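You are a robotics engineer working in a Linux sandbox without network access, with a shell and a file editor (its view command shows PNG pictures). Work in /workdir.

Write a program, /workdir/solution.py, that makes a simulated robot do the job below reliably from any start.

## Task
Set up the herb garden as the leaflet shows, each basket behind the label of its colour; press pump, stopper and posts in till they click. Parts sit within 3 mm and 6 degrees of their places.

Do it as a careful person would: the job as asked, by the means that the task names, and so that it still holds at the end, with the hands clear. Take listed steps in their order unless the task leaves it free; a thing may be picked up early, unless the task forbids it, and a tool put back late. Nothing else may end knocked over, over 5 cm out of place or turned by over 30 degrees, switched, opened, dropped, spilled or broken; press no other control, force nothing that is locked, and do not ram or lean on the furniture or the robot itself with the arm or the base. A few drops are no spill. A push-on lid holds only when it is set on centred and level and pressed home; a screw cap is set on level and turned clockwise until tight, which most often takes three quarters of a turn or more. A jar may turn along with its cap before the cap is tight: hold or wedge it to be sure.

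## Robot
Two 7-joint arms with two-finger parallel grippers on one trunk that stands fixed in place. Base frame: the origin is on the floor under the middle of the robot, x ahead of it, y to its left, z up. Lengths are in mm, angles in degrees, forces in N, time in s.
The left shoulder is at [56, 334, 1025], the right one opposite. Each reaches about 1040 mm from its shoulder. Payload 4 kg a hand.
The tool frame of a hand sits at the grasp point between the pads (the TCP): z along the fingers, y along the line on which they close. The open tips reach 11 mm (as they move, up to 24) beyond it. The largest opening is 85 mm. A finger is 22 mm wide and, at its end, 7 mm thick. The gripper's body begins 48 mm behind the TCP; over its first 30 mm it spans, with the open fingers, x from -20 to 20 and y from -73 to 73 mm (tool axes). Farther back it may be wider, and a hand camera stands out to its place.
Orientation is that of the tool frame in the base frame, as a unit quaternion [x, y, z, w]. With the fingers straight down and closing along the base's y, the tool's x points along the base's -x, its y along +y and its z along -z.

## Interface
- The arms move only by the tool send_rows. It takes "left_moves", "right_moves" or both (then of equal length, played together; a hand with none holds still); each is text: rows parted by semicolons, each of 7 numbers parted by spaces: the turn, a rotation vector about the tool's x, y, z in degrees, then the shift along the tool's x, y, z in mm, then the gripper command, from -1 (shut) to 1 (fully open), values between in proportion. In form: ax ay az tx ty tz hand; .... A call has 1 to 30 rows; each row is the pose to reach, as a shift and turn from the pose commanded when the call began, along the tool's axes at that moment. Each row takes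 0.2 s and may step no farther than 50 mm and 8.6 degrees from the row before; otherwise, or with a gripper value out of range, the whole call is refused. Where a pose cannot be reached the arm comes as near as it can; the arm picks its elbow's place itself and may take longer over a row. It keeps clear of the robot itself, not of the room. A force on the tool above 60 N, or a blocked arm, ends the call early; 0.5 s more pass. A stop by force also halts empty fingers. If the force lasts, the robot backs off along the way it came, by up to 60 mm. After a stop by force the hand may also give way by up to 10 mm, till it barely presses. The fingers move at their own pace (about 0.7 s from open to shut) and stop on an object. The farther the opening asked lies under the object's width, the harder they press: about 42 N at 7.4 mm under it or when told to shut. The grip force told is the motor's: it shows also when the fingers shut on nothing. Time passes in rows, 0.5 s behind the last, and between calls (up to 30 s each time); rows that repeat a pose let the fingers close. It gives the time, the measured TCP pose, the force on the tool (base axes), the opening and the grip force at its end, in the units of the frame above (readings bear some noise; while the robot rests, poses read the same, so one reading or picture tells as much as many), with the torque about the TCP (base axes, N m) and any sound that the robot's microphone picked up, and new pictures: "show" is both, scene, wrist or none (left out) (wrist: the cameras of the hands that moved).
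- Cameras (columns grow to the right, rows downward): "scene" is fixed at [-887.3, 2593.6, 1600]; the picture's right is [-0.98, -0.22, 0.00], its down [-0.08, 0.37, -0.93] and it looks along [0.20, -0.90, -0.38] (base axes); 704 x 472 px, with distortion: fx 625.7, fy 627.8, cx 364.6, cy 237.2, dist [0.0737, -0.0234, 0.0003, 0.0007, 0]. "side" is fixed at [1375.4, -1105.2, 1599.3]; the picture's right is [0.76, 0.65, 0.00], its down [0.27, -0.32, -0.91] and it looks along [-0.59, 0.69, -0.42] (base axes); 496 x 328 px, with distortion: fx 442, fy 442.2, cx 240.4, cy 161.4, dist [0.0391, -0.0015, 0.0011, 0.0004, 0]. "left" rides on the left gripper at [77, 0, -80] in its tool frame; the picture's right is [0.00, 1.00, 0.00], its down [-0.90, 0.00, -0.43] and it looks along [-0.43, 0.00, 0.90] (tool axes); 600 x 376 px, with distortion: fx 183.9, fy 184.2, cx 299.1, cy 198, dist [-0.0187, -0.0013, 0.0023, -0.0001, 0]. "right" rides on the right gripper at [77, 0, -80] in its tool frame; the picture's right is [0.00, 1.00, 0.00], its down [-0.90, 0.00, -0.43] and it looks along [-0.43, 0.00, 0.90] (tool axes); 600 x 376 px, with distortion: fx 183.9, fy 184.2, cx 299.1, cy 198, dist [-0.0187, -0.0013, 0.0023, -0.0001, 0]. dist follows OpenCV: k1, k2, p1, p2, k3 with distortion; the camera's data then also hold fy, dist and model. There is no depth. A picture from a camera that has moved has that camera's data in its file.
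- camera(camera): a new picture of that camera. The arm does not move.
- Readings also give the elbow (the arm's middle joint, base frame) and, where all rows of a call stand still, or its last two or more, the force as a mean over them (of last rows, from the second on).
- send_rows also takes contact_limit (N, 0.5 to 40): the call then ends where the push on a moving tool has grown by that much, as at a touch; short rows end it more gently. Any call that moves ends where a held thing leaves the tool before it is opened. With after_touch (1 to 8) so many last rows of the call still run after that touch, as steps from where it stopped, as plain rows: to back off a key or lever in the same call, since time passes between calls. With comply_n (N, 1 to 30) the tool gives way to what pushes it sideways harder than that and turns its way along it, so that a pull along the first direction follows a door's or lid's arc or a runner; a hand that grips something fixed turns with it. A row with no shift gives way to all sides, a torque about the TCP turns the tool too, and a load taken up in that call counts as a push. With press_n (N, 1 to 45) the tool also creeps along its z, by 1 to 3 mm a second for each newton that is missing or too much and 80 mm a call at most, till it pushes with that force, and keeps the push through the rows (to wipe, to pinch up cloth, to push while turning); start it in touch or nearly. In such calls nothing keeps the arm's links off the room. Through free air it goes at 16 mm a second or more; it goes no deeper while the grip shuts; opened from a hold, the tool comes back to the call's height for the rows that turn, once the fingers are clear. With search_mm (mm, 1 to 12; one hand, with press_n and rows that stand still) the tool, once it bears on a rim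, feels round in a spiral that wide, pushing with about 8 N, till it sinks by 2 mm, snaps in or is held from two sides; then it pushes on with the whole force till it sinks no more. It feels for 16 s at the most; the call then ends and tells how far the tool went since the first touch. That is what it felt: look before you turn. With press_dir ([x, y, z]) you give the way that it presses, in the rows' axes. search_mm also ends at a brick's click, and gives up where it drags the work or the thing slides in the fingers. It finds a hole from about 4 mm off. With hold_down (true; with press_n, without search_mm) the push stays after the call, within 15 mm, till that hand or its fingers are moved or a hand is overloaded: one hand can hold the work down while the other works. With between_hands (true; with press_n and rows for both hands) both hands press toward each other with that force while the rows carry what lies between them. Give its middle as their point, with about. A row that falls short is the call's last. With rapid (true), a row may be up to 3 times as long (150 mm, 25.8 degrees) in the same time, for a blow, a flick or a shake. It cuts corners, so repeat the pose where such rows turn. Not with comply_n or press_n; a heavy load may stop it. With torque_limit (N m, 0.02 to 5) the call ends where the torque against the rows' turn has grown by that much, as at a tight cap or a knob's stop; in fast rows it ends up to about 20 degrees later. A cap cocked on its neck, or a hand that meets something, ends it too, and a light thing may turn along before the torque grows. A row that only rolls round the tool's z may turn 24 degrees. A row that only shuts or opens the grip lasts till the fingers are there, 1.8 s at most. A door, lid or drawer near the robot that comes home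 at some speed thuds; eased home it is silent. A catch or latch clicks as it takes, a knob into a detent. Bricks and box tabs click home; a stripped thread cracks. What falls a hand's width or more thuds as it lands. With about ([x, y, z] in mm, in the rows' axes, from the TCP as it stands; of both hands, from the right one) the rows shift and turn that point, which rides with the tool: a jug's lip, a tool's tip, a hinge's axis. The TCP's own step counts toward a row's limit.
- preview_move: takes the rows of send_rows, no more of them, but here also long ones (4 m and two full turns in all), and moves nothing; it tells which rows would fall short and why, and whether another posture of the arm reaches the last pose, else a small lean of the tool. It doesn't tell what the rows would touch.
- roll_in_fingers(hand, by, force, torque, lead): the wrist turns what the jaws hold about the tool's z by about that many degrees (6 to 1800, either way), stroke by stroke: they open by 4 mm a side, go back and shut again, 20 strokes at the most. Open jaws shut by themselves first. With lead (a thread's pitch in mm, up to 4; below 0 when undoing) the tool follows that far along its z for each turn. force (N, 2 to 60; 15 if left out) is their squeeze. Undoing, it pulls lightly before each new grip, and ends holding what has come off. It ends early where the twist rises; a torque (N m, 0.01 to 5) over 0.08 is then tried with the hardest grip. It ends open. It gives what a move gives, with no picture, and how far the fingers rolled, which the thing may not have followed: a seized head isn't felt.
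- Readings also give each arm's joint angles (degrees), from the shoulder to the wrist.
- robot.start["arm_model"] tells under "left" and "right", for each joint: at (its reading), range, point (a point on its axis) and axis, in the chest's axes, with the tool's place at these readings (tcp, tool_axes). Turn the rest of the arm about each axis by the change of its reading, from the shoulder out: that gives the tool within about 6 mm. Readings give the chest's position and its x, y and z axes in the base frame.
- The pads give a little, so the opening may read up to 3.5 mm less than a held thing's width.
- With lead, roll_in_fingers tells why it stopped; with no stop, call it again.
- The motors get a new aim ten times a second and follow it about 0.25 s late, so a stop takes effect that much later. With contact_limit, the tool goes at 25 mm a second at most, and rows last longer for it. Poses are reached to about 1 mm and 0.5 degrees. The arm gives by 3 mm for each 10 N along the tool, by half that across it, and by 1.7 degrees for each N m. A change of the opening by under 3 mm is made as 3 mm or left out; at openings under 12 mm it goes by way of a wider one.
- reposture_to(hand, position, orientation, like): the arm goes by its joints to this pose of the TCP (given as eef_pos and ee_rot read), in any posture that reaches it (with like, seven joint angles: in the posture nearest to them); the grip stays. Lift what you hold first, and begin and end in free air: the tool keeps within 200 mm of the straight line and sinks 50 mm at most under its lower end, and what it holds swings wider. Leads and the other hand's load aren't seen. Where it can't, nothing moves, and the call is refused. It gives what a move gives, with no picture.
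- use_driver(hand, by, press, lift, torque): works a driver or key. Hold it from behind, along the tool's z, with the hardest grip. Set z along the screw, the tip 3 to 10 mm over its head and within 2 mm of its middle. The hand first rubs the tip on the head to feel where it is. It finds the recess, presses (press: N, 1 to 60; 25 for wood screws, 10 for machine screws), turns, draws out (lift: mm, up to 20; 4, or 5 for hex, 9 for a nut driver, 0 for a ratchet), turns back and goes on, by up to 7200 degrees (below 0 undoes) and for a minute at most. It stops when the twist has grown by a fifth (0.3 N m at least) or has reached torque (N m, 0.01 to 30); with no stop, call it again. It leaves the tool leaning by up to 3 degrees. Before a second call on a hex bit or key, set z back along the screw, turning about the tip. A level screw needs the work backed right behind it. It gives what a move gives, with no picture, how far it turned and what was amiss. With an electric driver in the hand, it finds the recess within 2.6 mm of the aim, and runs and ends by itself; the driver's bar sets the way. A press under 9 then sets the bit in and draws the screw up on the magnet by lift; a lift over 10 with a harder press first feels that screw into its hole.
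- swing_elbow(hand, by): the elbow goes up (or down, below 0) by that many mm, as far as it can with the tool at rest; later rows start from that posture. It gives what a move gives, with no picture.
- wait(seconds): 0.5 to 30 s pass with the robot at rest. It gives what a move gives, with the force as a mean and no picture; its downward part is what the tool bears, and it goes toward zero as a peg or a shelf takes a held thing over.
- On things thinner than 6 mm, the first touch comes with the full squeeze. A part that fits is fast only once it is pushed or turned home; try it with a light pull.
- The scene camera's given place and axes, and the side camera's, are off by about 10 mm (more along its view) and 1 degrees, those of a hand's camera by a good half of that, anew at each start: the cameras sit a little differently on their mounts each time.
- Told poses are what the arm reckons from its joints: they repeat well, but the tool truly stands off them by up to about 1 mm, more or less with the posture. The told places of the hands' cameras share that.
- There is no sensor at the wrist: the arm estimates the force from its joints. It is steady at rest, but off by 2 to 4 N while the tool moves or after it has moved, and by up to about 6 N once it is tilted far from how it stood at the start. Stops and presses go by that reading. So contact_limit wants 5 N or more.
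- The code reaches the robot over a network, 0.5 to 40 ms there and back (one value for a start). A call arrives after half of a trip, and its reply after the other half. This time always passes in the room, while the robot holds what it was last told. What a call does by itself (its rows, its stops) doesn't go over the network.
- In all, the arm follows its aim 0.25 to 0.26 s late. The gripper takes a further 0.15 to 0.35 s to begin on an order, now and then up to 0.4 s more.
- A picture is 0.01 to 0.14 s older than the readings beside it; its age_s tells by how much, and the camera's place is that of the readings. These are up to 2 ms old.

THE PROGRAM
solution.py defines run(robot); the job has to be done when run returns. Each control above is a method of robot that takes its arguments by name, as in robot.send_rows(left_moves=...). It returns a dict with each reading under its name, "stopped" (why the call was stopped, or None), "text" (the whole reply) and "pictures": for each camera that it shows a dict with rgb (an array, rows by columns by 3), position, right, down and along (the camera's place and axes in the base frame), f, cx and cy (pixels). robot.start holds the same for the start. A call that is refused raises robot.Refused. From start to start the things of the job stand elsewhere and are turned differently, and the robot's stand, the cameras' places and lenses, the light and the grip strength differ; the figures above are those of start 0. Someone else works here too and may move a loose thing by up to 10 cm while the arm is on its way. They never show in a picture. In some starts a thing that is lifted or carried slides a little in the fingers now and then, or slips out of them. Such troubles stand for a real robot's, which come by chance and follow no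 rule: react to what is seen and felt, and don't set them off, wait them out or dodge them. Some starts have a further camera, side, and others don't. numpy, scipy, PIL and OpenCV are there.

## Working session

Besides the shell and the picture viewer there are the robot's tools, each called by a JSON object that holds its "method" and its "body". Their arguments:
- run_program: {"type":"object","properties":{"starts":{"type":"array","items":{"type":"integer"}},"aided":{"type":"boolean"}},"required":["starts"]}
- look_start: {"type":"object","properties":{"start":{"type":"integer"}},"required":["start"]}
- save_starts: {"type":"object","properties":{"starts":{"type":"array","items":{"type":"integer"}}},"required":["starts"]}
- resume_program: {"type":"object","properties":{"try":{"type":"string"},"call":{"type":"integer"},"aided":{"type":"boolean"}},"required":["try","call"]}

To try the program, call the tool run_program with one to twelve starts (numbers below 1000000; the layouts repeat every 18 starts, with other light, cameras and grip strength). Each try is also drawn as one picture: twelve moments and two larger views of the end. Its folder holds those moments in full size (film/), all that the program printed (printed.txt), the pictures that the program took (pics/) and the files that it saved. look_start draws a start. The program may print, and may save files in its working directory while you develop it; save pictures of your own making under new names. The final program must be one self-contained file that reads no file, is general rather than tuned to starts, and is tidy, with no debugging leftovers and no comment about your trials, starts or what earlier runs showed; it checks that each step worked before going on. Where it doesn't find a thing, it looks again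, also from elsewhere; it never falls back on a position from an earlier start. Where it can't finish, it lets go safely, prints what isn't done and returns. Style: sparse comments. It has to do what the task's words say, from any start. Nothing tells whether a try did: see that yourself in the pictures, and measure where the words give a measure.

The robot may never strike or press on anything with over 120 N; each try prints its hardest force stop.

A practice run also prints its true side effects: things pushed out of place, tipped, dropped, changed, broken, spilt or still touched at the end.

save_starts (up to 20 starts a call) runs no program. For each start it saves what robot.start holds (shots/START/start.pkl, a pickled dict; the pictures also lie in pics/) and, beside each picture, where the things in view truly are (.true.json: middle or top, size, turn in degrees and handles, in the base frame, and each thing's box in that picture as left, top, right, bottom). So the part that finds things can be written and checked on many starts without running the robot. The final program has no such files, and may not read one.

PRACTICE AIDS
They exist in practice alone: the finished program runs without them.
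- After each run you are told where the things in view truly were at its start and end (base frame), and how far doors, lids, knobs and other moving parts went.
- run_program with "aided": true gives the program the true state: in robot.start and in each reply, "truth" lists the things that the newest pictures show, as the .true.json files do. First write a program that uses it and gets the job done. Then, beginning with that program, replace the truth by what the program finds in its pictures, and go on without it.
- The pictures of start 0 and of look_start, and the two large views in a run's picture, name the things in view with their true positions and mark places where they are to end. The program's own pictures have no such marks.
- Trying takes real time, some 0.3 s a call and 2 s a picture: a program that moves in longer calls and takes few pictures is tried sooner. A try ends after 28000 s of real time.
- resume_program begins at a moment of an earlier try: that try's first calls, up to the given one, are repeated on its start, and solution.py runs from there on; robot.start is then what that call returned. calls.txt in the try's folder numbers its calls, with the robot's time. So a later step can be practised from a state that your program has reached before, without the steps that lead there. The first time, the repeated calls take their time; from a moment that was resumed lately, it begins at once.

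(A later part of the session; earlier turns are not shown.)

```bash
cd /workdir/dev; cat src/60* src/70*
```

```text
# ---------------------------------------------------------------- choosing grasps and ways

SHOULDERS = {"left": vec(56, 334, 1025), "right": vec(56, -334, 1025)}
UPPER_ARM, FOREARM, HAND_LENGTH, REACH = 421, 314, 310, 728
BACK_LINE = 845
LEAST_PLAY = 9
# Where a part may be held: the line of closing, a point between the pads, the width there and a cost.
HOLDS = {
    "pump": [(axis, (0, 0, z), width, z / 2 - 8) for axis, width in ((Y, 40), (X, 25.4)) for z in (16, 19.5)],
    "deck": [(side * Y, (30, 0, 23), 50, 0) for side in (1, -1)] + [(side * X, (30, 0, 23), 10, 0) for side in (1, -1)],
    "stopper": [(Y, (0, 0, 18), 14, 0), (Y, (0, 0, 7.5), 28, 8)],
    "basket": [(Y, (0, 0, 46), 36.8, 0), (Y, (0, 0, 37.5), 45, 8)],
    "plug": [(Y, (0, 0, 42), 23.5, 0), (Y, (0, 0, 30), 23, 3)],
    "dome": [(Y, (0, 0, 13), 44.6, 0)],
    "post": [(Y, (0, 0, 104), 15, 0), (Y, (0, 0, 75), 15, 2)],
    "bar": [(X, (0, y, z), 44, abs(y) / 8 + z - 10) for y, z in ((0, 10), (0, 13), (-25, 10), (25, 10))]
    + [(Z, (x, 0, 8), 16, 3) for x in (-12, 12)],
}
# How far the pads' tips reach past that point, and how far their middle lies beside it.
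BITES = [(11, 0), (7.5, 0), (4.5, 0)] + [(a, side * b) for a, b in ((7, 4), (5, 5), (3.3, 6.5)) for side in (1, -1)]
# The plug is let go this far over its seat, where the fingers are still clear of the basket.
DROP = {"plug": 9}

# The tilts at which a part can be let go. The dome is too top-heavy to lie; from a slant it falls on its rim.
RESTING_TILTS = {"pump": (0, 90), "dome": (0, 30), "basket": (0, 73), "plug": (0, 85.6), "post": (90,),
                 "stopper": (0, 117), "bar": (0, 90, -90), "deck": (0,)}

Leg = collections.namedtuple("Leg", "cost hand width pick target last")


@functools.cache
def grasps(kind):
    """The tool poses in a part's frame at which it can be held, with their widths and costs."""
    shape, found = SHAPES[kind], []
    pad = vec(*itertools.product(np.linspace(-12.2, 12.2, 13), [60], np.linspace(-37, 1.2, 19)))
    for (axis, point, nominal, cost), pitch, (past, beside) in itertools.product(HOLDS[kind], range(0, 360, 10), BITES):
        z = turn(axis * pitch) @ (X if axis[2] else Z)
        R = np.column_stack([np.cross(axis, z), axis, z])
        tips = point + R @ (beside, 0, past)
        width = 2 * (60 - Shape(shape.solids).hits(to_world(pose(tips, R), pad), -axis)[0].min())
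        G = pose(tips - z * tip_reach(nominal), R)
        if abs(width - nominal) < 1.5:
            hand = np.vstack([hand_points(round(nominal) + play)[PAD_POINTS:] for play in (0, LEAST_PLAY)])
            if (shape.distance(to_world(G, hand[:, :3])) > hand[:, 3]).all():
                found.append((G, width, cost + 10 / past + 6 / (11 - abs(beside))))
    return tuple(np.array(column) for column in zip(*found))


def gaps(tools, points, obstacles, back=BACK_LINE):
    """For each tool pose, the room left to the table, to the things at its back and to each obstacle."""
    if len(tools) * len(points) > 200000:
        return np.hstack([gaps(some, points, obstacles, back) for some in np.array_split(tools, 2)])
    tools, points = np.float32(tools), np.float32(points)
    P, size = points[:, :3] @ tools[:, :3, :3].transpose(0, 2, 1) + tools[:, None, :3, 3], points[:, 3]
    low = P[..., 2] - size
    behind = back + 0.5 * np.maximum(P[..., 2] - BOARD_Z - 30, 0) - P[..., 0] - size
    rooms = [low.min(1) - TABLE_Z, behind.min(1)]
    for part in obstacles:
        corners = to_world(part.T, part.shape.hull)
        n, m = np.nonzero(low < corners[:, 2].max() + 25)
        Q, margin = P[n, m], size[m, None] + 25
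        near = ((Q > corners.min(0) - margin) & (Q < corners.max(0) + margin)).all(1)
        rooms.append(np.full(len(tools), 25.0))
        np.minimum.at(rooms[-1], n[near], part.distance(Q[near]) - size[m[near]])
    return np.minimum(rooms, 25)


def wrist_of(hand, tools):
    return tools[..., :3, 3] - HAND_LENGTH * tools[..., :3, 2] - SHOULDERS[hand]


def twist_of(hand, tools):
    """The turn of the tool about its z, from where the camera is on the side away from the shoulder; and that heading."""
    wrist = wrist_of(hand, tools)
    heading = np.degrees(np.arctan2(wrist[..., 1], wrist[..., 0]))
    twist = np.degrees(np.arctan2(tools[..., 1, 0] + tools[..., 0, 1], tools[..., 0, 0] - tools[..., 1, 1]))
    return (twist - heading + 180) % 360 - 180, heading


def strain(hand, tools, lift, slack=0):
    """A cost for the arm's posture at each tool pose; infinite out of its reach."""
    wrist, z = wrist_of(hand, tools), tools[..., :3, 2]
    span = norm(wrist)
    reach = np.maximum(span, norm(wrist + lift * Z))
    along = (UPPER_ARM ** 2 - FOREARM ** 2 + span ** 2) / (2 * span)
    up = unit(Z - unit(wrist) * unit(wrist)[..., 2:])
    elbow = unit(wrist) * along[..., None] + up * np.sqrt(np.maximum(UPPER_ARM ** 2 - along ** 2, 0))[..., None]
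    tilt, twist = angle(z, -Z), np.abs(twist_of(hand, tools)[0])
    cost = (np.maximum(reach - 670, 0) / 35) ** 2 + (np.maximum(450 - span, 0) / 50) ** 2 + (tilt / 50) ** 2 + (twist / 80) ** 2
    able = (reach < REACH + 2 * slack) & (span > 300) & (wrist[..., 0] > 180) & (tilt < 103 + slack) & (twist < 166 + slack)
    return np.where(able & (angle(wrist - elbow, z) < 108), cost, np.inf)


def stances(kind, T, G, widths, obstacles, hands=HANDS, slack=0):
    """For each hand and grasp of a part at T, the least cost over the part's symmetries, and that tool pose."""
    tools = T @ symmetries(kind)[None] @ G[:, None]
    costs = np.array([strain(hand, tools, 35 if kind == "bar" else 60, slack) for hand in hands])
    costs += 3 * np.maximum(-tools[..., 2, 0], 0)
    back = max(BACK_LINE, to_world(T, SHAPES[kind].hull)[:, 0].max() + 25)
    obstacles = [part for part in obstacles if norm(part.centre - T[:3, 3]) < part.shape.radius + 330]
    for width in np.unique(np.round(widths)):
        hand = np.vstack([hand_points(width)[:PAD_POINTS], hand_points(width + LEAST_PLAY)])
        for points in (hand[::9], hand):
            g, s = np.nonzero(np.isfinite(costs).any(0) & (np.round(widths) == width)[:, None])
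            rooms = gaps(tools[g, s], points, obstacles, back)
            crowding = (5 / (np.maximum(rooms, 0) + 1.5) - 5 / 26.5).sum(0) * (points is hand)
            costs[:, g, s] += np.where(rooms.min(0) < -slack, np.inf, crowding)
    return costs.min(2), tools[np.arange(len(G)), costs.argmin(2)]


def resting_places(part, obstacles):
    """Free poses on the board in which the part can be set down to be taken anew."""
    board = next(other for other in obstacles if other.kind == "board")
    spots = to_world(board.T, vec(*itertools.product(range(-90, 31, 15), range(-330, 331, 15), [12])))
    room = np.min([other.distance(spots + 20 * Z) for other in obstacles if other is not board], axis=0)
    room = np.minimum(room, np.min([s.distance(to_local(board.T, spots)) for s in board.shape.solids[1:]], axis=0))
    worth = np.minimum(room, 110) - 0.08 * np.abs(spots[:, 1]) - 0.3 * np.abs(spots[:, 0] - 630)
    best = worth.argmax()
    second = np.argmax(worth - 999 * (norm(spots - spots[best]) < 150))
    here = np.clip(to_local(board.T, part.centre), (-100, -380, 12), (70, 380, 12))
    places = []
    for spot, tilt in itertools.product((spots[best], spots[second], to_world(board.T, here))[:2 + (part.shape.radius > 100)],
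                                        RESTING_TILTS[part.kind]):
        for yaw in range(0, 360, 30)[:12 if tilt or part.kind == "deck" else 1 if part.kind in ROUND else 6]:
            R = turn(yaw * Z) @ turn(tilt * Y)
            places.append(pose(spot - R @ part.shape.centre, R))
            places[-1][2, 3] = spot[2] - (part.shape.hull @ R[2]).min()
    if part.kind == "dome":
        # Upside down on a plug, it is high enough for the hand to turn it over.
        places += [other.T @ pose((other.shape.size + part.shape.size) * Z, turn(180 * X))
                   for other in obstacles if other.kind == "plug" and other.placed]
    rooms = gaps(np.array([shifted(T, 7 * Z) for T in places]), np.pad(part.shape.skin, ((0, 0), (0, 1))), obstacles).min(0)
    return [T for T, room in zip(places, rooms) if room > 6]


def route(part, goal, obstacles, shun=(), direct=False, handicaps=(0, 0)):
    """The first leg of the cheapest way to bring a part to its goal (None: out of the way), by resting places if need be."""
    G, widths, quality = grasps(part.kind)
    poses = [part.T] if goal is None else [part.T, shifted(goal, (DROP.get(part.kind, 0) - 3 * (part.kind in CLICKING)) * Z)]
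    costs, tools = map(list, zip(*[stances(part.kind, T, G, widths, obstacles) for T in poses]))
    for i, name in enumerate(HANDS):
        costs[0][i] += handicaps[i]
        for T in (T for shunned, T in shun if shunned == name):
            costs[0][i] += 5 * (np.abs(tools[0][i] - T) / (0.3, 0.3, 0.3, 25) < 1).all((1, 2))
    if not np.isfinite(costs[0]).any():
        return None
    if goal is None or (costs[0] + costs[1] + quality).min() > 26:
        if direct:
            return None
        for T in resting_places(part, obstacles):
            poses.append(T)
            costs.append(stances(part.kind, T, G, widths, obstacles)[0])
    costs = np.array(costs)
    legs = (costs[:, None] + costs[None] + quality).reshape(len(poses), len(poses), -1) + 6
    remaining = np.full(len(poses), np.inf)
    remaining[slice(1, None) if goal is None else 1] = 0
    for _ in range(3):
        remaining[1:] = np.minimum(remaining, (legs.min(2) + remaining).min(1))[1:]
    total = legs[0] + remaining[:, None]
    if not np.isfinite(total.min()):
        return None
    place, hand, grasp = np.unravel_index(total.argmin(), costs.shape)
    return Leg(total.min(), HANDS[hand], widths[grasp], tools[0][hand, grasp], poses[place], goal is not None and place == 1)


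def between(hand, stops, step=35, turn_step=6.5):
    """Tool poses along the stops, such that the wrist never winds through its rear."""
    marks = vec(*[np.r_[T[:3, 3], rotvec_of(swing(-Z, T[:3, 2])), sum(twist_of(hand, T))] for T in stops])
    poses = []
    for a, b in zip(marks, marks[1:]):
        count = int(max(norm(b[:3] - a[:3]) / step, (norm(b[3:6] - a[3:6]) + abs(b[6] - a[6])) / turn_step)) + 1
        poses += [pose(c[:3], turn(c[3:6]) @ orientation(c[6], 0)) for c in np.linspace(a, b, count + 1)[1:]]
    return poses


def way(hand, start, end, points, obstacles):
    """Stops from start to end: straight up, across at the least safe height, straight down."""
    def raised(T, height):
        wrist = wrist_of(hand, T)
        most = np.sqrt(max((REACH + 2) ** 2 - norm(wrist[:2]) ** 2, 0)) - wrist[2]
        return shifted(T, max(min(height - T[2, 3], most), 0) * Z)

    options = []
    for height in [0, *np.arange(min(start[2, 3], end[2, 3]) + 20, 1100, 20)]:
        first, last = raised(start, height), raised(end, height)
        line = between(hand, [first, last], 10, 3)
        for back in (0, 70, 140)[:3 if len(line) > 8 else 1]:
            middle = [raised(shifted(line[len(line) * k // 4], -back * X), height) for k in (1, 3)] if height else []
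            stops = [start, first, *middle, last, end]
            length = sum(norm(b[:3, 3] - a[:3, 3]) for a, b in zip(stops, stops[1:]))
            options.append((length + back, stops))
    best = None
    for length, stops in sorted(options, key=lambda option: option[0]):
        if best and length > best[0]:
            break
        tools = np.array(between(hand, stops[1:-1], 12, 4))
        room = gaps(tools, points, obstacles, max(BACK_LINE, start[0, 3], end[0, 3]) + 45).min()
        cost = length + 60 * max(18 - room, 0) + 60 * max(norm(wrist_of(hand, tools)).max() - REACH - 4, 0)
        if best is None or cost < best[0]:
            best = cost, room, stops
    return best[2] if best[1] > 2 else None


def vantages(hand, part, obstacles, count):
    """Tool poses from which the camera sees the part from close by and from different sides."""
    wrist = part.centre - SHOULDERS[hand]
    heading = np.degrees(np.arctan2(wrist[1], wrist[0]))
    tools = []
    for tilt, bearing, aside, height in itertools.product((20, 35, 50), range(0, 360, 30), (50, 100, 150), (180, 230, 290)):
        R = orientation(heading, tilt)
        tools.append(pose(part.centre + turn(bearing * Z) @ (aside, 0, height) - R @ CAMERA_MOUNT[:3, 3], R))
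    tools = np.array(tools)
    eyes = (tools @ CAMERA_MOUNT)[:, :3, 3]
    sight = np.einsum("nij,ni->nj", (tools @ CAMERA_MOUNT)[:, :3, :3], part.centre - eyes)
    right, down = sight[:, :2].T / sight[:, 2]
    cost = 0.4 * strain(hand, tools, 0) + norm(sight) / 60 + 8 * np.maximum(down, 0) + 4 * np.maximum(np.abs(right) - 0.7, 0)
    cost += 6 * np.maximum(-down - 0.6, 0) + 99 * (gaps(tools, hand_points(FULL_OPENING), [part, *obstacles]).min(0) < 20)
    P = to_world(part.T, part.shape.skin[::len(part.shape.skin) // 30 + 1])
    hidden = np.any([other.hides(eyes[:, None], P[None] + 2 * Z, 0) for other in obstacles], axis=0)
    cost += 8 * hidden.mean(1)
    chosen = []
    for _ in range(count):
        chosen.append(cost.argmin())
        cost = cost + 0.25 * np.maximum(55 - angle(eyes - part.centre, eyes[chosen[-1]] - part.centre), 0)
    return tools[chosen]


# ---------------------------------------------------------------- moving an arm

SETTLING_ROWS = 3


class Setback(Exception):
    """A step has gone wrong."""


class OutOfReach(Setback):
    """There is no way to a pose."""


class Slipped(Setback):
    """The held part has left the fingers."""


class Arm:
    def __init__(self, robot, name):
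        self.robot, self.name, self.reply = robot, name, robot.start
        self.side = np.sign(SHOULDERS[name][1])
        self.offset, self.mount, self.gain, self.unloaded = np.zeros(3), np.zeros(6), np.ones(3), np.zeros(3)
        self.command, self.aim, self.clicked, self.blind = self.pose, FULL_OPENING, False, False
        self.rest = pose((450, 550 * self.side, 1050), orientation(0, 15))

    def read(self, key):
        return np.asarray(self.reply[f"{self.name}_{key}"], float)

    @property
    def pose(self):
        return pose(self.read("eef_pos") + self.offset, Rotation.from_quat(self.read("ee_rot")).as_matrix())

    @property
    def opening(self):
        return float(self.read("gripper_width"))

    @property
    def empty(self):
        return self.read("grip_force") < 0.4 or self.opening < 3

    @property
    def load(self):
        return self.read("wrist_force") - self.unloaded

    def note(self, reply):
        self.reply = reply
        for sound in re.findall("snap|pop", str(reply.get("heard"))):
            self.clicked = sound == "snap"
        return reply["stopped"]

    def rows(self, poses):
        rows, rotvec = [], np.zeros(3)
        for step in inverse(self.command) @ np.array(poses):
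            short = rotvec_of(step[:3, :3])
            rotvec = min(short, short - 360 * unit(short), key=lambda r: norm(r - rotvec))
            rows.append(" ".join(f"{v:.4f}" for v in (*rotvec, *step[:3, 3], 2 * self.aim / FULL_OPENING - 1)))
        return {f"{self.name}_moves": "; ".join(rows)}

    def send(self, poses, **options):
        """Plays the poses as one call; returns why it was stopped, if it was."""
        stopped = self.note(self.robot.send_rows(**self.rows(poses), **options))
        self.command = self.pose if stopped else poses[-1]
        if "left the tool" in str(stopped):
            raise Slipped("it has left the fingers")
        return stopped

    def path(self, stops, step=35):
        poses, start = [], self.command
        for stop in stops:
            if np.abs(stop - start).max() > 0.002:
                poses += between(self.name, [start, stop], step)[:-1] + [stop]
            start = stop
        return poses

    def follow(self, stops, step=35):
        """Moves through free air, and keeps the reckoned command in line with the readings."""
        poses = self.path(stops, step)
        for i in range(0, len(poses), 24):
            some = poses[i:i + 24]
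            stopped = self.send(some + some[-1:] * SETTLING_ROWS)
            if stopped:
                raise Setback(stopped)
            miss = inverse(self.command) @ self.pose
            shift, tilt = miss[:3, 3], rotvec_of(miss[:3, :3])
            share = 0.3 if norm(shift) < 2 and norm(tilt) < 0.5 else 1
            self.command = self.command @ pose(share * shift, turn(share * tilt))
            if norm(shift) > 12 or norm(tilt) > 2:
                raise Setback(f"the {self.name} arm fell short")

    def reach(self, T):
        """A short move that ends precisely."""
        for _ in range(3):
            self.follow([T], 15)
            if norm(self.pose[:3, 3] - T[:3, 3]) < 1.4 and norm(rotvec_of(T[:3, :3] @ self.pose[:3, :3].T)) < 0.5:
                break

    def able(self, stops):
        poses = self.path(stops)
        poses = poses[::-(len(poses) // 30 + 1)][::-1]
        return not poses or "fall short" not in self.robot.preview_move(**self.rows(poses))["text"]

    def unwind(self, T, elbow):
        """Goes to T by the joints, into a posture with the elbow swung out by that many degrees."""
        twist, heading = twist_of(self.name, T)
        like = [-self.side * heading - 0.45 * elbow, 30, -elbow, 90, elbow, 55, np.clip(-self.side * twist - elbow / 2, -150, 150)]
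        self.reply = self.robot.reposture_to(hand=self.name, position=(T[:3, 3] - self.offset).tolist(), like=list(map(float, like)),
                                             orientation=Rotation.from_matrix(T[:3, :3]).as_quat().tolist())
        self.command = self.pose
        if self.reply["stopped"]:
            raise Setback(self.reply["stopped"])

    def face_away(self):
        """Rolls the tool, the way that unwinds the wrist, till its camera is on the far side."""
        model = self.robot.start["arm_model"][self.name]
        winding = self.read("joint angles")[6] * np.sign(np.dot(model["axis"][6], model["tool_axes"][2]))
        x, y, _ = self.command[0, :3]
        roll = min(np.degrees(np.arctan2(y, x)) + vec(-360, 0, 360), key=lambda roll: abs(winding + roll))
        self.send([self.command @ pose(R=turn(roll * share * Z)) for share in np.linspace(0, 1, 13)[1:]])

    def grip(self, opening):
        self.aim = float(np.clip(opening, 0, FULL_OPENING))
        with contextlib.suppress(Slipped):
            self.send([self.command])
        self.note(self.robot.wait(seconds=0.5))

    def pinch(self, width, force):
        """Grips a soft thing by trial, no closer than it takes to feel this force."""
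        for under in np.arange(1, 4, 0.35):
            self.grip(width - under)
            if self.read("grip_force") > force:
                return
            self.grip(width + 4)

    def feel_down(self, T):
        """Goes down to T till the tool meets something; returns the height that is left."""
        self.unloaded = self.read("wrist_force")
        for _ in range(4):
            height = self.pose[2, 3]
            if not self.send(between(self.name, [self.command, T], 5), contact_limit=7):
                break
            self.command = shifted(T, (self.pose[2, 3] - T[2, 3]) * Z)
            if height - self.pose[2, 3] < 1:
                break
        return self.pose[2, 3] - T[2, 3]

    def press(self, depths):
        """Bends the arm's spring step by step, so that the tool presses straight down; True after a click."""
        lean, before = np.zeros(3), 1
        for depth in depths:
            if self.clicked or self.load[2] > 50:
                break
            bend = self.command[:3, 3] - self.pose[:3, 3]
            if self.load[2] > 7:
                lean = np.clip((bend + 0.2 * self.load) / max(before, 8), -0.45, 0.45) * (1, 1, 0)
            self.send(self.path([shifted(self.command, depth * (lean - Z) - bend)], 3))
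            before = depth
        self.ease()
        return self.clicked

    def ease(self):
        """Lets the arm's spring go back, straight, so that the tool no longer presses."""
        if norm(self.command[:3, 3] - self.pose[:3, 3]) > 1.5:
            self.send(self.path([pose(self.pose[:3, 3], self.command[:3, :3])], 5))

    def view(self):
        view = View(self.robot.camera(camera=self.name)["pictures"][self.name], self.name, self.opening)
        view.mount(self.mount)
        view.gain, view.blind, view.offset = self.gain, self.blind, view.tool[:3, 3] - self.read("eef_pos")
        return view

    def calibrate(self, views):
        """Learns from some first pictures how the camera sits and what colours it shows."""
        self.offset, self.blind = np.median([view.offset for view in views], axis=0), washed_out(views)
        self.mount, self.gain = mount_error(views), board_gain(views)
        for view in views:
            view.mount(self.mount)
            view.gain = self.gain
```

```bash
cd /workdir/dev; cat src/80*
```

```text
# ---------------------------------------------------------------- the job

# The left camera's places for looking over the table, with the tool's yaw and tilt; mirrored for the right one.
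SURVEY = [((520, 450, 1060), 0, 32), ((520, 270, 1060), 0, 32), ((520, 90, 1060), 0, 32), ((540, -60, 1060), 0, 32),
          ((700, 30, 1060), 30, 30), ((640, 200, 1060), -20, 5), ((720, 330, 1060), -50, 25), ((600, 420, 1040), -70, 45)]
# Further places, on the other hand's side, for when that hand's camera is washed out.
FAR_SURVEY = [((560, -170, 1060), -45, 35), ((480, -290, 1060), -55, 45), ((640, -190, 1020), -45, 50)]
BOARD_FROM_TANK = pose(-84 * X)
# Soft parts are gripped only till the fingers feel this force.
SOFT = {"plug": 1.0, "dome": 2.5}
# Heights over its seat from which a part is looked at, and at which it begins to enter.
HOVER = {"pump": 72, "deck": 28, "stopper": 25, "basket": 50, "plug": 50, "dome": 28, "post": 32, "bar": 32}
ENTRY = {"pump": 5, "deck": 7, "stopper": 6, "basket": 36, "plug": 36, "dome": 10, "post": 18, "bar": 17}
# Shifts by which a part that stands on a rim is tried again, in three rounds with a new look before each.
NUDGES = [[(0, 0), (-1.2, 0), (1.2, 0), (0, 1.2), (0, -1.2)], [(0, 0), (-1.2, 1.2), (1.2, -1.2), (1.2, 1.2), (-1.2, -1.2)],
          [(0, 0), (-2.3, 0), (2.3, 0), (0, 2.3), (0, -2.3)]]
# How far the arm's spring is bent, step by step, to press a part in; likewise in three rounds.
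PRESSES = [(8, 12, *range(15, 36, 2), *more) for more in ((), (37, 39), (38, 41, 46))]
FOUND, ATTEMPTS = 0.33, 14

Step = collections.namedtuple("Step", "kind colour base seat")


class Job:
    def __init__(self, robot):
        self.robot = robot
        self.arms = {hand: Arm(robot, hand) for hand in HANDS}
        self.tank, self.board, self.deck = Part("tank"), Part("board"), Part("deck")
        self.baskets = [Part("basket", colour) for colour in BASKET_COLOURS]
        self.parts = [self.tank, self.board, self.deck, Part("bar"), *self.baskets, Part("pump"), Part("stopper")]
        self.parts += [Part(kind) for kind in 3 * ["plug"] + 3 * ["dome"] + 2 * ["post"]]
        self.held = self.grasp = None
        self.surveys, self.shunned, self.cleared, self.labels = 0, [], [], BASKET_COLOURS

    def others(self, *but):
        return [part for part in self.parts if part.T is not None and part is not self.held and part not in but]

    def steps(self):
        """The steps that are still to be done, in their order."""
        tank, deck = self.tank, self.deck
        steps = [Step("pump", None, tank, pose((*CRADLE, 6))), Step("deck", None, tank, pose(58 * Z)),
                 Step("stopper", None, deck, pose((*FILLER_SEAT, 5)))]
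        steps += [Step("basket", colour, deck, pose((*at, -25))) for colour, at in zip(self.labels, BASKET_SEATS)]
        steps += [Step(kind, None, basket, pose(z * Z)) for kind, z in (("plug", 4), ("dome", 39)) for basket in self.baskets]
        steps += [Step("post", None, tank, pose((*at, 47))) for at in POST_SEATS] + [Step("bar", None, tank, pose(168 * Z))]
        return [step for step in steps if not any(
            part.placed and part.kind == step.kind and part.base is step.base and norm(part.on_base[:3, 3] - step.seat[:3, 3]) < 8
            for part in self.parts)]

    def read_labels(self, views):
        """Notes the colours of the deck's labels, from left to right."""
        votes = np.zeros((3, 3))
        for view, (i, (_, y)) in itertools.product(views, enumerate(BASKET_SEATS)):
            P = to_world(self.deck.T, vec(*itertools.product((-47, -44, -41), y + np.arange(-18, 19, 3), [11])))
            pixels = view.project(P[view.sees(P, self.others(self.deck))])
            votes[i] += [sample(view.likeness(colour), pixels).sum() for colour in BASKET_COLOURS]
        order = max(itertools.permutations(range(3)), key=lambda order: votes[range(3), order].sum())
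        self.labels = [BASKET_COLOURS[k] for k in order]

    # ---- moving

    def points(self, arm):
        """The hand and what it holds, as points in the tool's frame."""
        points = [hand_points(round(opening)) for opening in (arm.opening, max(arm.aim, arm.opening))]
        if self.held:
            points[1] = np.pad(to_local(self.grasp, self.held.shape.skin), ((0, 0), (0, 1)))
        return np.vstack(points)

    def stops(self, arm, start, end):
        stops = way(arm.name, start, end, self.points(arm), self.others())
        if stops is None:
            raise OutOfReach("there is no clear way")
        return stops[1:]

    def travel(self, arm, end, then=()):
        """Goes to end in a posture that also reaches the poses that are to follow."""
        for elbow in (35, 0, -40, 70, None):
            stops = self.stops(arm, arm.command, end)
            if arm.able([*stops, *then]):
                return arm.follow(stops, 30 if self.held else 42)
            if elbow is not None:
                aloft = vec(540, np.clip(arm.pose[1, 3], *sorted(arm.side * vec(150, 400))), 1080)
                arm.follow(self.stops(arm, arm.command, pose(aloft, arm.command[:3, :3])))
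                with contextlib.suppress(self.robot.Refused):
                    arm.unwind(pose(aloft, end[:3, :3]), elbow)
        raise OutOfReach(f"the {arm.name} arm cannot get there")

    def park(self, *arms):
        for arm in arms:
            if norm(arm.pose[:3, 3] - arm.rest[:3, 3]) > 20:
                self.travel(arm, arm.rest)

    def use(self, hand):
        self.park(*(arm for arm in self.arms.values() if arm.name != hand))
        return self.arms[hand]

    # ---- looking

    def look(self, arm, tools):
        views, arm.aim = [], FULL_OPENING
        for T in tools:
            with contextlib.suppress(OutOfReach):
                self.travel(arm, T)
                views.append(arm.view())
        if not views:
            raise OutOfReach("the camera cannot get there")
        return views

    def seeing(self, hand):
        """That arm or, if its camera is of no use, the other."""
        return self.use(min(HANDS, key=lambda name: (self.arms[name].blind, name != hand)))

    def look_at(self, hand, part):
        arm = self.seeing(hand)
        tools = vantages(arm.name, part, self.others(part), 2)
        return self.look(arm, sorted(tools, key=lambda T: norm(T[:3, 3] - arm.pose[:3, 3])))

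    def settle(self, part, T):
        """Notes a part's pose, and that of all that sits on it."""
        part.T = T
        if part is self.tank:
            self.board.T = shifted(T, (TABLE_Z - T[2, 3]) * Z) @ BOARD_FROM_TANK
        for child in self.parts:
            if child.placed and child.base is part:
                self.settle(child, T @ child.on_base)

    def seat(self, part, base, T):
        part.placed, part.base, part.on_base = True, base, inverse(base.T) @ T
        self.settle(part, T)

    def sockets(self, part):
        """The poses in which a holder or a free seat would keep the part."""
        poses = [step.base.T @ step.seat for step in self.steps() if step.kind == part.kind and step.base.T is not None]
        return poses + [self.board.T @ pose((*at, 12)) for at in HOLDERS if part.kind == "post" and self.board.T is not None]

    def sweep(self, arm, places):
        """Pictures from these places, which lie somewhat elsewhere each time."""
        shift = vec(30, 35, 0) * (0, 1, -1)[self.surveys % 3] + 15 * Z * bool(self.surveys)
        turns = [(eye, orientation(yaw * arm.side, tilt)) for eye, yaw, tilt in places]
        return self.look(arm, [pose((eye + shift) * (1, arm.side, 1) - R @ CAMERA_MOUNT[:3, 3], R) for eye, R in turns])

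    def survey(self):
        """Looks over the whole table and finds what is not where it was."""
        views = []
        if not self.surveys:
            for arm in self.arms.values():
                arm.face_away()
                arm.follow([arm.rest])
                arm.unwind(arm.rest, 35)
        for arm in self.arms.values():
            own = [] if arm.blind else self.sweep(self.use(arm.name), SURVEY)
            if own and not self.surveys:
                arm.calibrate(own)
            views += own * (not arm.blind)
        for arm in self.arms.values():
            if arm.blind:
                views += self.sweep(self.seeing(arm.name), FAR_SURVEY)
        self.surveys += 1
        self.take_stock(views)

    def take_stock(self, views):
        lost = []
        for part in self.parts:
            if part.T is None:
                lost.append(part)
            elif part is not self.board:
                fit = refine(part, views, self.others(part), freedom((3, 3, 3), (3, 3, 3)))
                if fit.count > 150 and fit.score < (0.6 * FOUND if part.placed else 1.2 * FOUND):
                    lost.append(part)
                elif not part.placed:
                    self.settle(part, levelled(fit, views, self.others(part)).T)
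                    part.views = views
        volume = Volume(views, *WORK_SPACE) if lost else None
        for i, part in enumerate(lost):
            if part is not self.board:
                known = self.others(*(other for other in lost[i:] if other is not self.board or part is self.tank))
                fit = find(part, volume, known, min(2 + self.surveys, 6), self.sockets(part) + [part.T] * (part.T is not None))
                if not fit or fit.score < FOUND or merit(fit, known) < 1.8:
                    part.T = part.T if part.placed else None
                elif not part.placed or misplacement(part, fit.T) > 5:
                    part.placed, part.views = False, views
                    self.settle(part, fit.T)
        if self.tank.T is None:
            raise Setback("the tank is not to be seen")

    def inspect(self, hand, part):
        """Fits a loose part to two close pictures."""
        views, others = self.look_at(hand, part), self.others(part)
        fit = refine(part, views, others, freedom((4, 4, 3), (6, 6, 6)), (5, 2.5, 1.3, 0.7))
        if part.kind in ("plug", "dome", "pump"):
            older = sorted(part.views, key=lambda view: norm(view.eye - part.centre))[:4] * int(norm(fit.centre - part.centre) < 4)
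            guesses = [fit.T] + [T for T in self.sockets(part) if norm(part.at(T).centre - fit.centre) < 30]
            best = find(part, Volume(views + older, fit.centre - 50, fit.centre + 50), others, 1, guesses)
            fit = refine(best, views, others, freedom((3, 3, 3), (0.5, 0.5, 3)), (1.3, 0.7))
        if fit.score < FOUND:
            raise Setback(f"the {part.name} is not where it was")
        part.T, part.views = levelled(fit, views, others).T, views

    def refit(self, base, views, hiding=()):
        """Fits the tank, and what lies between it and this base, to close pictures."""
        if base is not self.tank:
            self.refit(base.base, views, hiding)
        doubt = freedom((3, 3, 1.5), Z) if base is self.tank else freedom((1, 1, 0.5), 0.5 * Z)
        fit = refine(base, views, [*self.others(base), *hiding], doubt, (4, 2, 1, 0.7)[2 * (base is not self.tank):])
        if fit.score > 0.25:
            self.settle(base, fit.T)
        elif fit.count > 60 and base is self.tank:
            raise Setback("the tank is not where it was")

    def in_hand(self, view):
        """The held part as the picture shows it: where it was gripped or, if that fits far better, slid down."""
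        part = self.held.at(view.tool @ inverse(self.grasp))
        y = view.tool[:3, 1]
        across = unit(np.cross(y, part.centre - view.eye))
        axes = np.column_stack([across, y, np.cross(across, y)])
        firm = refine(part, [view], [], freedom((0.7, 0.3, 0.1), (0.3, 0.6, 0.3), axes), (1.3, 0.7))
        slid = max((refine(part.at(shifted(part.T, -drop * Z)), [view], [], freedom((1.5, 0.3, 1), (0.5, 3, 0.5), axes), (2, 1.3, 0.7))
                    for drop in (2, 5, 8)), key=lambda fit: fit.score)
        if slid.score > max(firm.score + 0.14, 0.45):
            return slid
        return firm if firm.score > 0.25 else part

    # ---- handling

    def pick(self, arm, part, leg):
        grasp, others = inverse(part.T) @ leg.pick, self.others(part)
        openings = np.round(leg.width) + vec(LEAST_PLAY, 14, 20)
        rooms = [gaps(leg.pick[None], hand_points(opening), others, np.inf).min() for opening in openings]
        arm.aim = max(opening for opening, room in zip(openings, rooms) if room >= min(rooms[0] - 0.3, 3))
        target = self.stance(arm, part, leg.target, grasp, leg.width)
        above = shifted(leg.pick, 45 * Z)
        self.travel(arm, above, [leg.pick, above, shifted(target, 35 * Z), target])
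        fit = refine(part, [arm.view()], others, freedom((1, 1, 0.3), (0.3, 0.3, 1)))
        if fit.count > 15 and fit.score < 0.17:
            raise Setback(f"the {part.name} has gone")
        tool = (fit.T if fit.score > FOUND else part.T) @ grasp
        arm.reach(shifted(tool, 35 * Z))
        if arm.feel_down(tool) > 3:
            raise Setback(f"the fingers met something on their way to the {part.name}")
        if part.kind in SOFT:
            arm.pinch(leg.width, SOFT[part.kind])
        else:
            arm.grip(leg.width - (4.5 if part.kind == "basket" else 10))
        if arm.empty or abs(arm.opening - leg.width) > 4.5:
            raise Setback(f"the fingers missed the {part.name}")
        self.held, self.grasp, part.views = part, grasp @ pose(to_local(tool, arm.pose[:3, 3]) * (1, 0, 1)), []

    def stance(self, arm, part, T, grasp, width):
        """The best tool pose for having the part at T in this grasp."""
        costs, tools = stances(part.kind, T, grasp[None], vec(width), self.others(part), [arm.name], slack=2.5)
        if np.isinf(costs[0, 0]):
            raise Setback(f"the {part.name} cannot be set down as it is held")
        return tools[0, 0]

    def aim_over(self, arm, leg, step):
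        """Brings the held part over its place and returns the tool pose that sets it there."""
        part, lift = self.held, (HOVER[self.held.kind] if leg.last else 25) * Z

        def tool():
            T = step.base.T @ shifted(step.seat, DROP.get(part.kind, 0) * Z) if leg.last else leg.target
            return self.stance(arm, part, T, self.grasp, leg.width)

        T = tool()
        self.travel(arm, shifted(T, lift), [T])
        for _ in range(3):
            view = arm.view()
            seen = self.in_hand(view)
            if arm.empty and (part.kind not in SOFT or seen.score < FOUND and not arm.blind):
                raise Slipped("it has left the fingers")
            self.grasp = inverse(seen.T) @ view.tool
            if leg.last:
                self.refit(step.base, [view], [seen])
            before, T = T, self.nearest(tool(), T)
            if norm(T[:3, 3] - before[:3, 3]) < 3.5 and angle(T[:3, 2], before[:3, 2]) < 3:
                break
            arm.reach(shifted(T, lift))
        return T

    def nearest(self, T, to):
        """Of the tool poses that put the held part where T does, the one most like another."""
        spins = np.arange(-180, 180, 1.0 if self.held.kind in ROUND else 360 / len(symmetries(self.held.kind)))
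        tools = [T @ inverse(self.grasp) @ pose(R=turn(spin * Z)) @ self.grasp for spin in [0, *spins[len(spins) == 1:]]]
        return max(tools, key=lambda tool: np.trace(tool[:3, :3].T @ to[:3, :3]))

    def lower(self, arm, T, entry, nudges):
        """Lowers the held part to T; where it stands on a rim, tries a little to each side. True once it is in."""
        beyond = 1.5 if self.held.kind in SOFT else 4
        for nudge in nudges:
            aim = shifted(T, (*nudge, 0))
            arm.reach(shifted(aim, (entry + 8) * Z))
            if arm.feel_down(shifted(aim, -beyond * Z)) - beyond < 0.6 * entry or arm.clicked:
                return True
            arm.ease()
        return False

    def release(self, arm):
        arm.ease()
        part, self.held = self.held, None
        part.T = arm.pose @ inverse(self.grasp)
        arm.grip(arm.opening + LEAST_PLAY + 1)
        arm.follow([shifted(arm.command, 45 * Z)], 15)

    def set_down(self, arm, leg):
        self.lower(arm, self.aim_over(arm, leg, None), 8, [(0, 0)])
        self.release(arm)

    def put(self, arm, leg, step):
        part, arm.clicked = self.held, False
        try:
            for nudges, depths in zip(NUDGES, PRESSES):
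                T = self.aim_over(arm, leg, step)
                if self.lower(arm, T, ENTRY[part.kind], nudges) and (part.kind not in CLICKING or arm.press(depths)):
                    return self.release(arm)
                arm.follow([shifted(T, (ENTRY[part.kind] + 10) * Z)], 10)
            raise Setback(f"the {part.name} does not go in")
        finally:
            if arm.clicked and part.kind in CLICKING:
                self.seat(part, step.base, step.base.T @ step.seat)

    def confirm(self, hand, part, step):
        """Looks whether the part sits in its place, and notes where it is."""
        part.T = step.base.T @ step.seat
        views = self.look_at(hand, part)
        self.refit(step.base, views)
        goal = step.base.T @ step.seat
        fit = refine(part.at(goal), views, self.others(part), freedom((2, 2, 1.5), (2.5, 2.5, 2.5)))
        off = fit.centre - part.at(goal).centre
        if fit.score > (0.6 if part.kind == "dome" else 0.28) and norm(off) < 2.7 and misplacement(fit, goal) < 5:
            spin = rotvec_of(fit.T[:3, :3] @ goal[:3, :3].T)[2] * (part.kind not in ROUND)
            self.seat(part, step.base, moved(part.at(goal), vec(*off[:2], 0, 0, 0, spin)))
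            if part is self.deck:
                self.read_labels(views)
        elif fit.score > FOUND:
            part.T = fit.T
        else:
            raise Setback(f"the {part.name} is not in its place")

    def plan(self, part, goal, direct=False, hand=None):
        handicaps = [8 * self.arms[name].blind + 4 * (hand not in (name, None)) for name in HANDS]
        return route(part, goal, self.others(part), self.shunned, direct, handicaps)

    def take(self, part, goal, hand):
        """Looks closely at a part and picks it up; returns the arm and the leg that it is to make."""
        self.inspect(hand, part)
        leg = self.plan(part, goal, hand=hand)
        if not leg:
            raise Setback(f"the {part.name} cannot be taken")
        arm = self.use(leg.hand)
        self.shunned.append((leg.hand, leg.pick))
        self.pick(arm, part, leg)
        self.shunned.clear()
        return arm, leg

    def make_room(self, parts, goal):
        """Moves away the nearest loose thing to these parts or to their goal that has not been moved yet."""
        P = np.vstack([to_world(T, parts[0].shape.skin) for T in (goal, *(part.T for part in parts))])
        loose = [other for other in self.others(self.tank, self.board, *parts, *self.cleared) if not other.placed]
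        for other in sorted(loose, key=lambda other: other.distance(P).min()):
            leg = other.distance(P).min() < 70 and self.plan(other, None)
            if leg:
                self.cleared.append(other)
                return self.set_down(*self.take(other, None, leg.hand))
        self.cleared.clear()
        raise Setback(f"no {parts[0].name} can be reached")

    def advance(self, step):
        """Moves one part once for this step."""
        goal = step.base.T @ step.seat
        loose = [part for part in self.others() if (part.kind, part.colour) == step[:2] and not part.placed]
        if not loose:
            raise Setback(f"no {step.kind} is to be seen")
        for part in loose:
            if misplacement(part, goal) < 5 and part.kind not in CLICKING:
                self.confirm(HANDS[int(goal[1, 3] < 0)], part, step)
                if part.placed:
                    return
        for direct in (True, False):
            plans = [(leg, part) for part in loose if (leg := self.plan(part, goal, direct))]
            if plans:
                break
        else:
            return self.make_room(loose, goal)
        leg, part = min(plans, key=lambda plan: plan[0].cost)
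        arm, leg = self.take(part, goal, leg.hand)
        if not leg.last:
            return self.set_down(arm, leg)
        self.put(arm, leg, step)
        if part.kind not in CLICKING:
            self.confirm(arm.name, part, step)

    def set_aside(self, arm):
        """Sets the held part down on the board; failing that, on whatever is under it."""
        part, width = self.held, arm.opening
        part.T = arm.pose @ inverse(self.grasp)
        places = resting_places(part, self.others())
        costs = [stances(part.kind, T, self.grasp[None], vec(width), self.others(), [arm.name], slack=2.5)[0][0, 0] for T in places]
        with contextlib.suppress(Setback, self.robot.Refused):
            if np.isfinite(costs).any():
                return self.set_down(arm, Leg(0, arm.name, width, None, places[np.argmin(costs)], False))
        arm.feel_down(shifted(arm.command, -min(arm.command[2, 3] - BOARD_Z, 145) * Z))

    def recover(self, slipped):
        """Lets go of what is held and lifts the hands clear."""
        for arm in self.arms.values():
            with contextlib.suppress(Setback, self.robot.Refused):
                arm.ease()
                if self.held and not (slipped or self.held.placed) and arm.aim < FULL_OPENING:
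                    self.set_aside(arm)
            with contextlib.suppress(Setback, self.robot.Refused):
                if arm.aim < FULL_OPENING:
                    arm.grip(arm.opening + LEAST_PLAY)
                if arm.pose[2, 3] < 900:
                    arm.follow([shifted(arm.command, 60 * Z)], 15)
        if self.held and not self.held.placed:
            self.held.T = None
        self.held = None

    def work(self):
        """Does the steps in order, till a last look shows them all done or one has failed too often."""
        tries, known = collections.Counter(), False
        while max(tries.values(), default=0) < ATTEMPTS:
            steps = self.steps()
            tries[len(steps)] += 1
            try:
                if known and steps:
                    self.advance(steps[0])
                else:
                    self.survey()
                    known = self.surveys % 3 == 0 or all(part.T is not None for part in self.parts)
                    if not self.steps():
                        break
            except (Setback, self.robot.Refused) as trouble:
                print(f"{steps[0].kind if steps else 'last look'}: {trouble}")
                self.recover(isinstance(trouble, Slipped))
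                known = False


def run(robot):
    job = Job(robot)
    job.work()
    for arm in job.arms.values():
        with contextlib.suppress(Setback, robot.Refused):
            job.park(arm)
    left = [" ".join(filter(None, (step.colour, step.kind))) for step in job.steps()]
    print("Not done: " + ", ".join(left) if left else "The herb garden is set up.")
```

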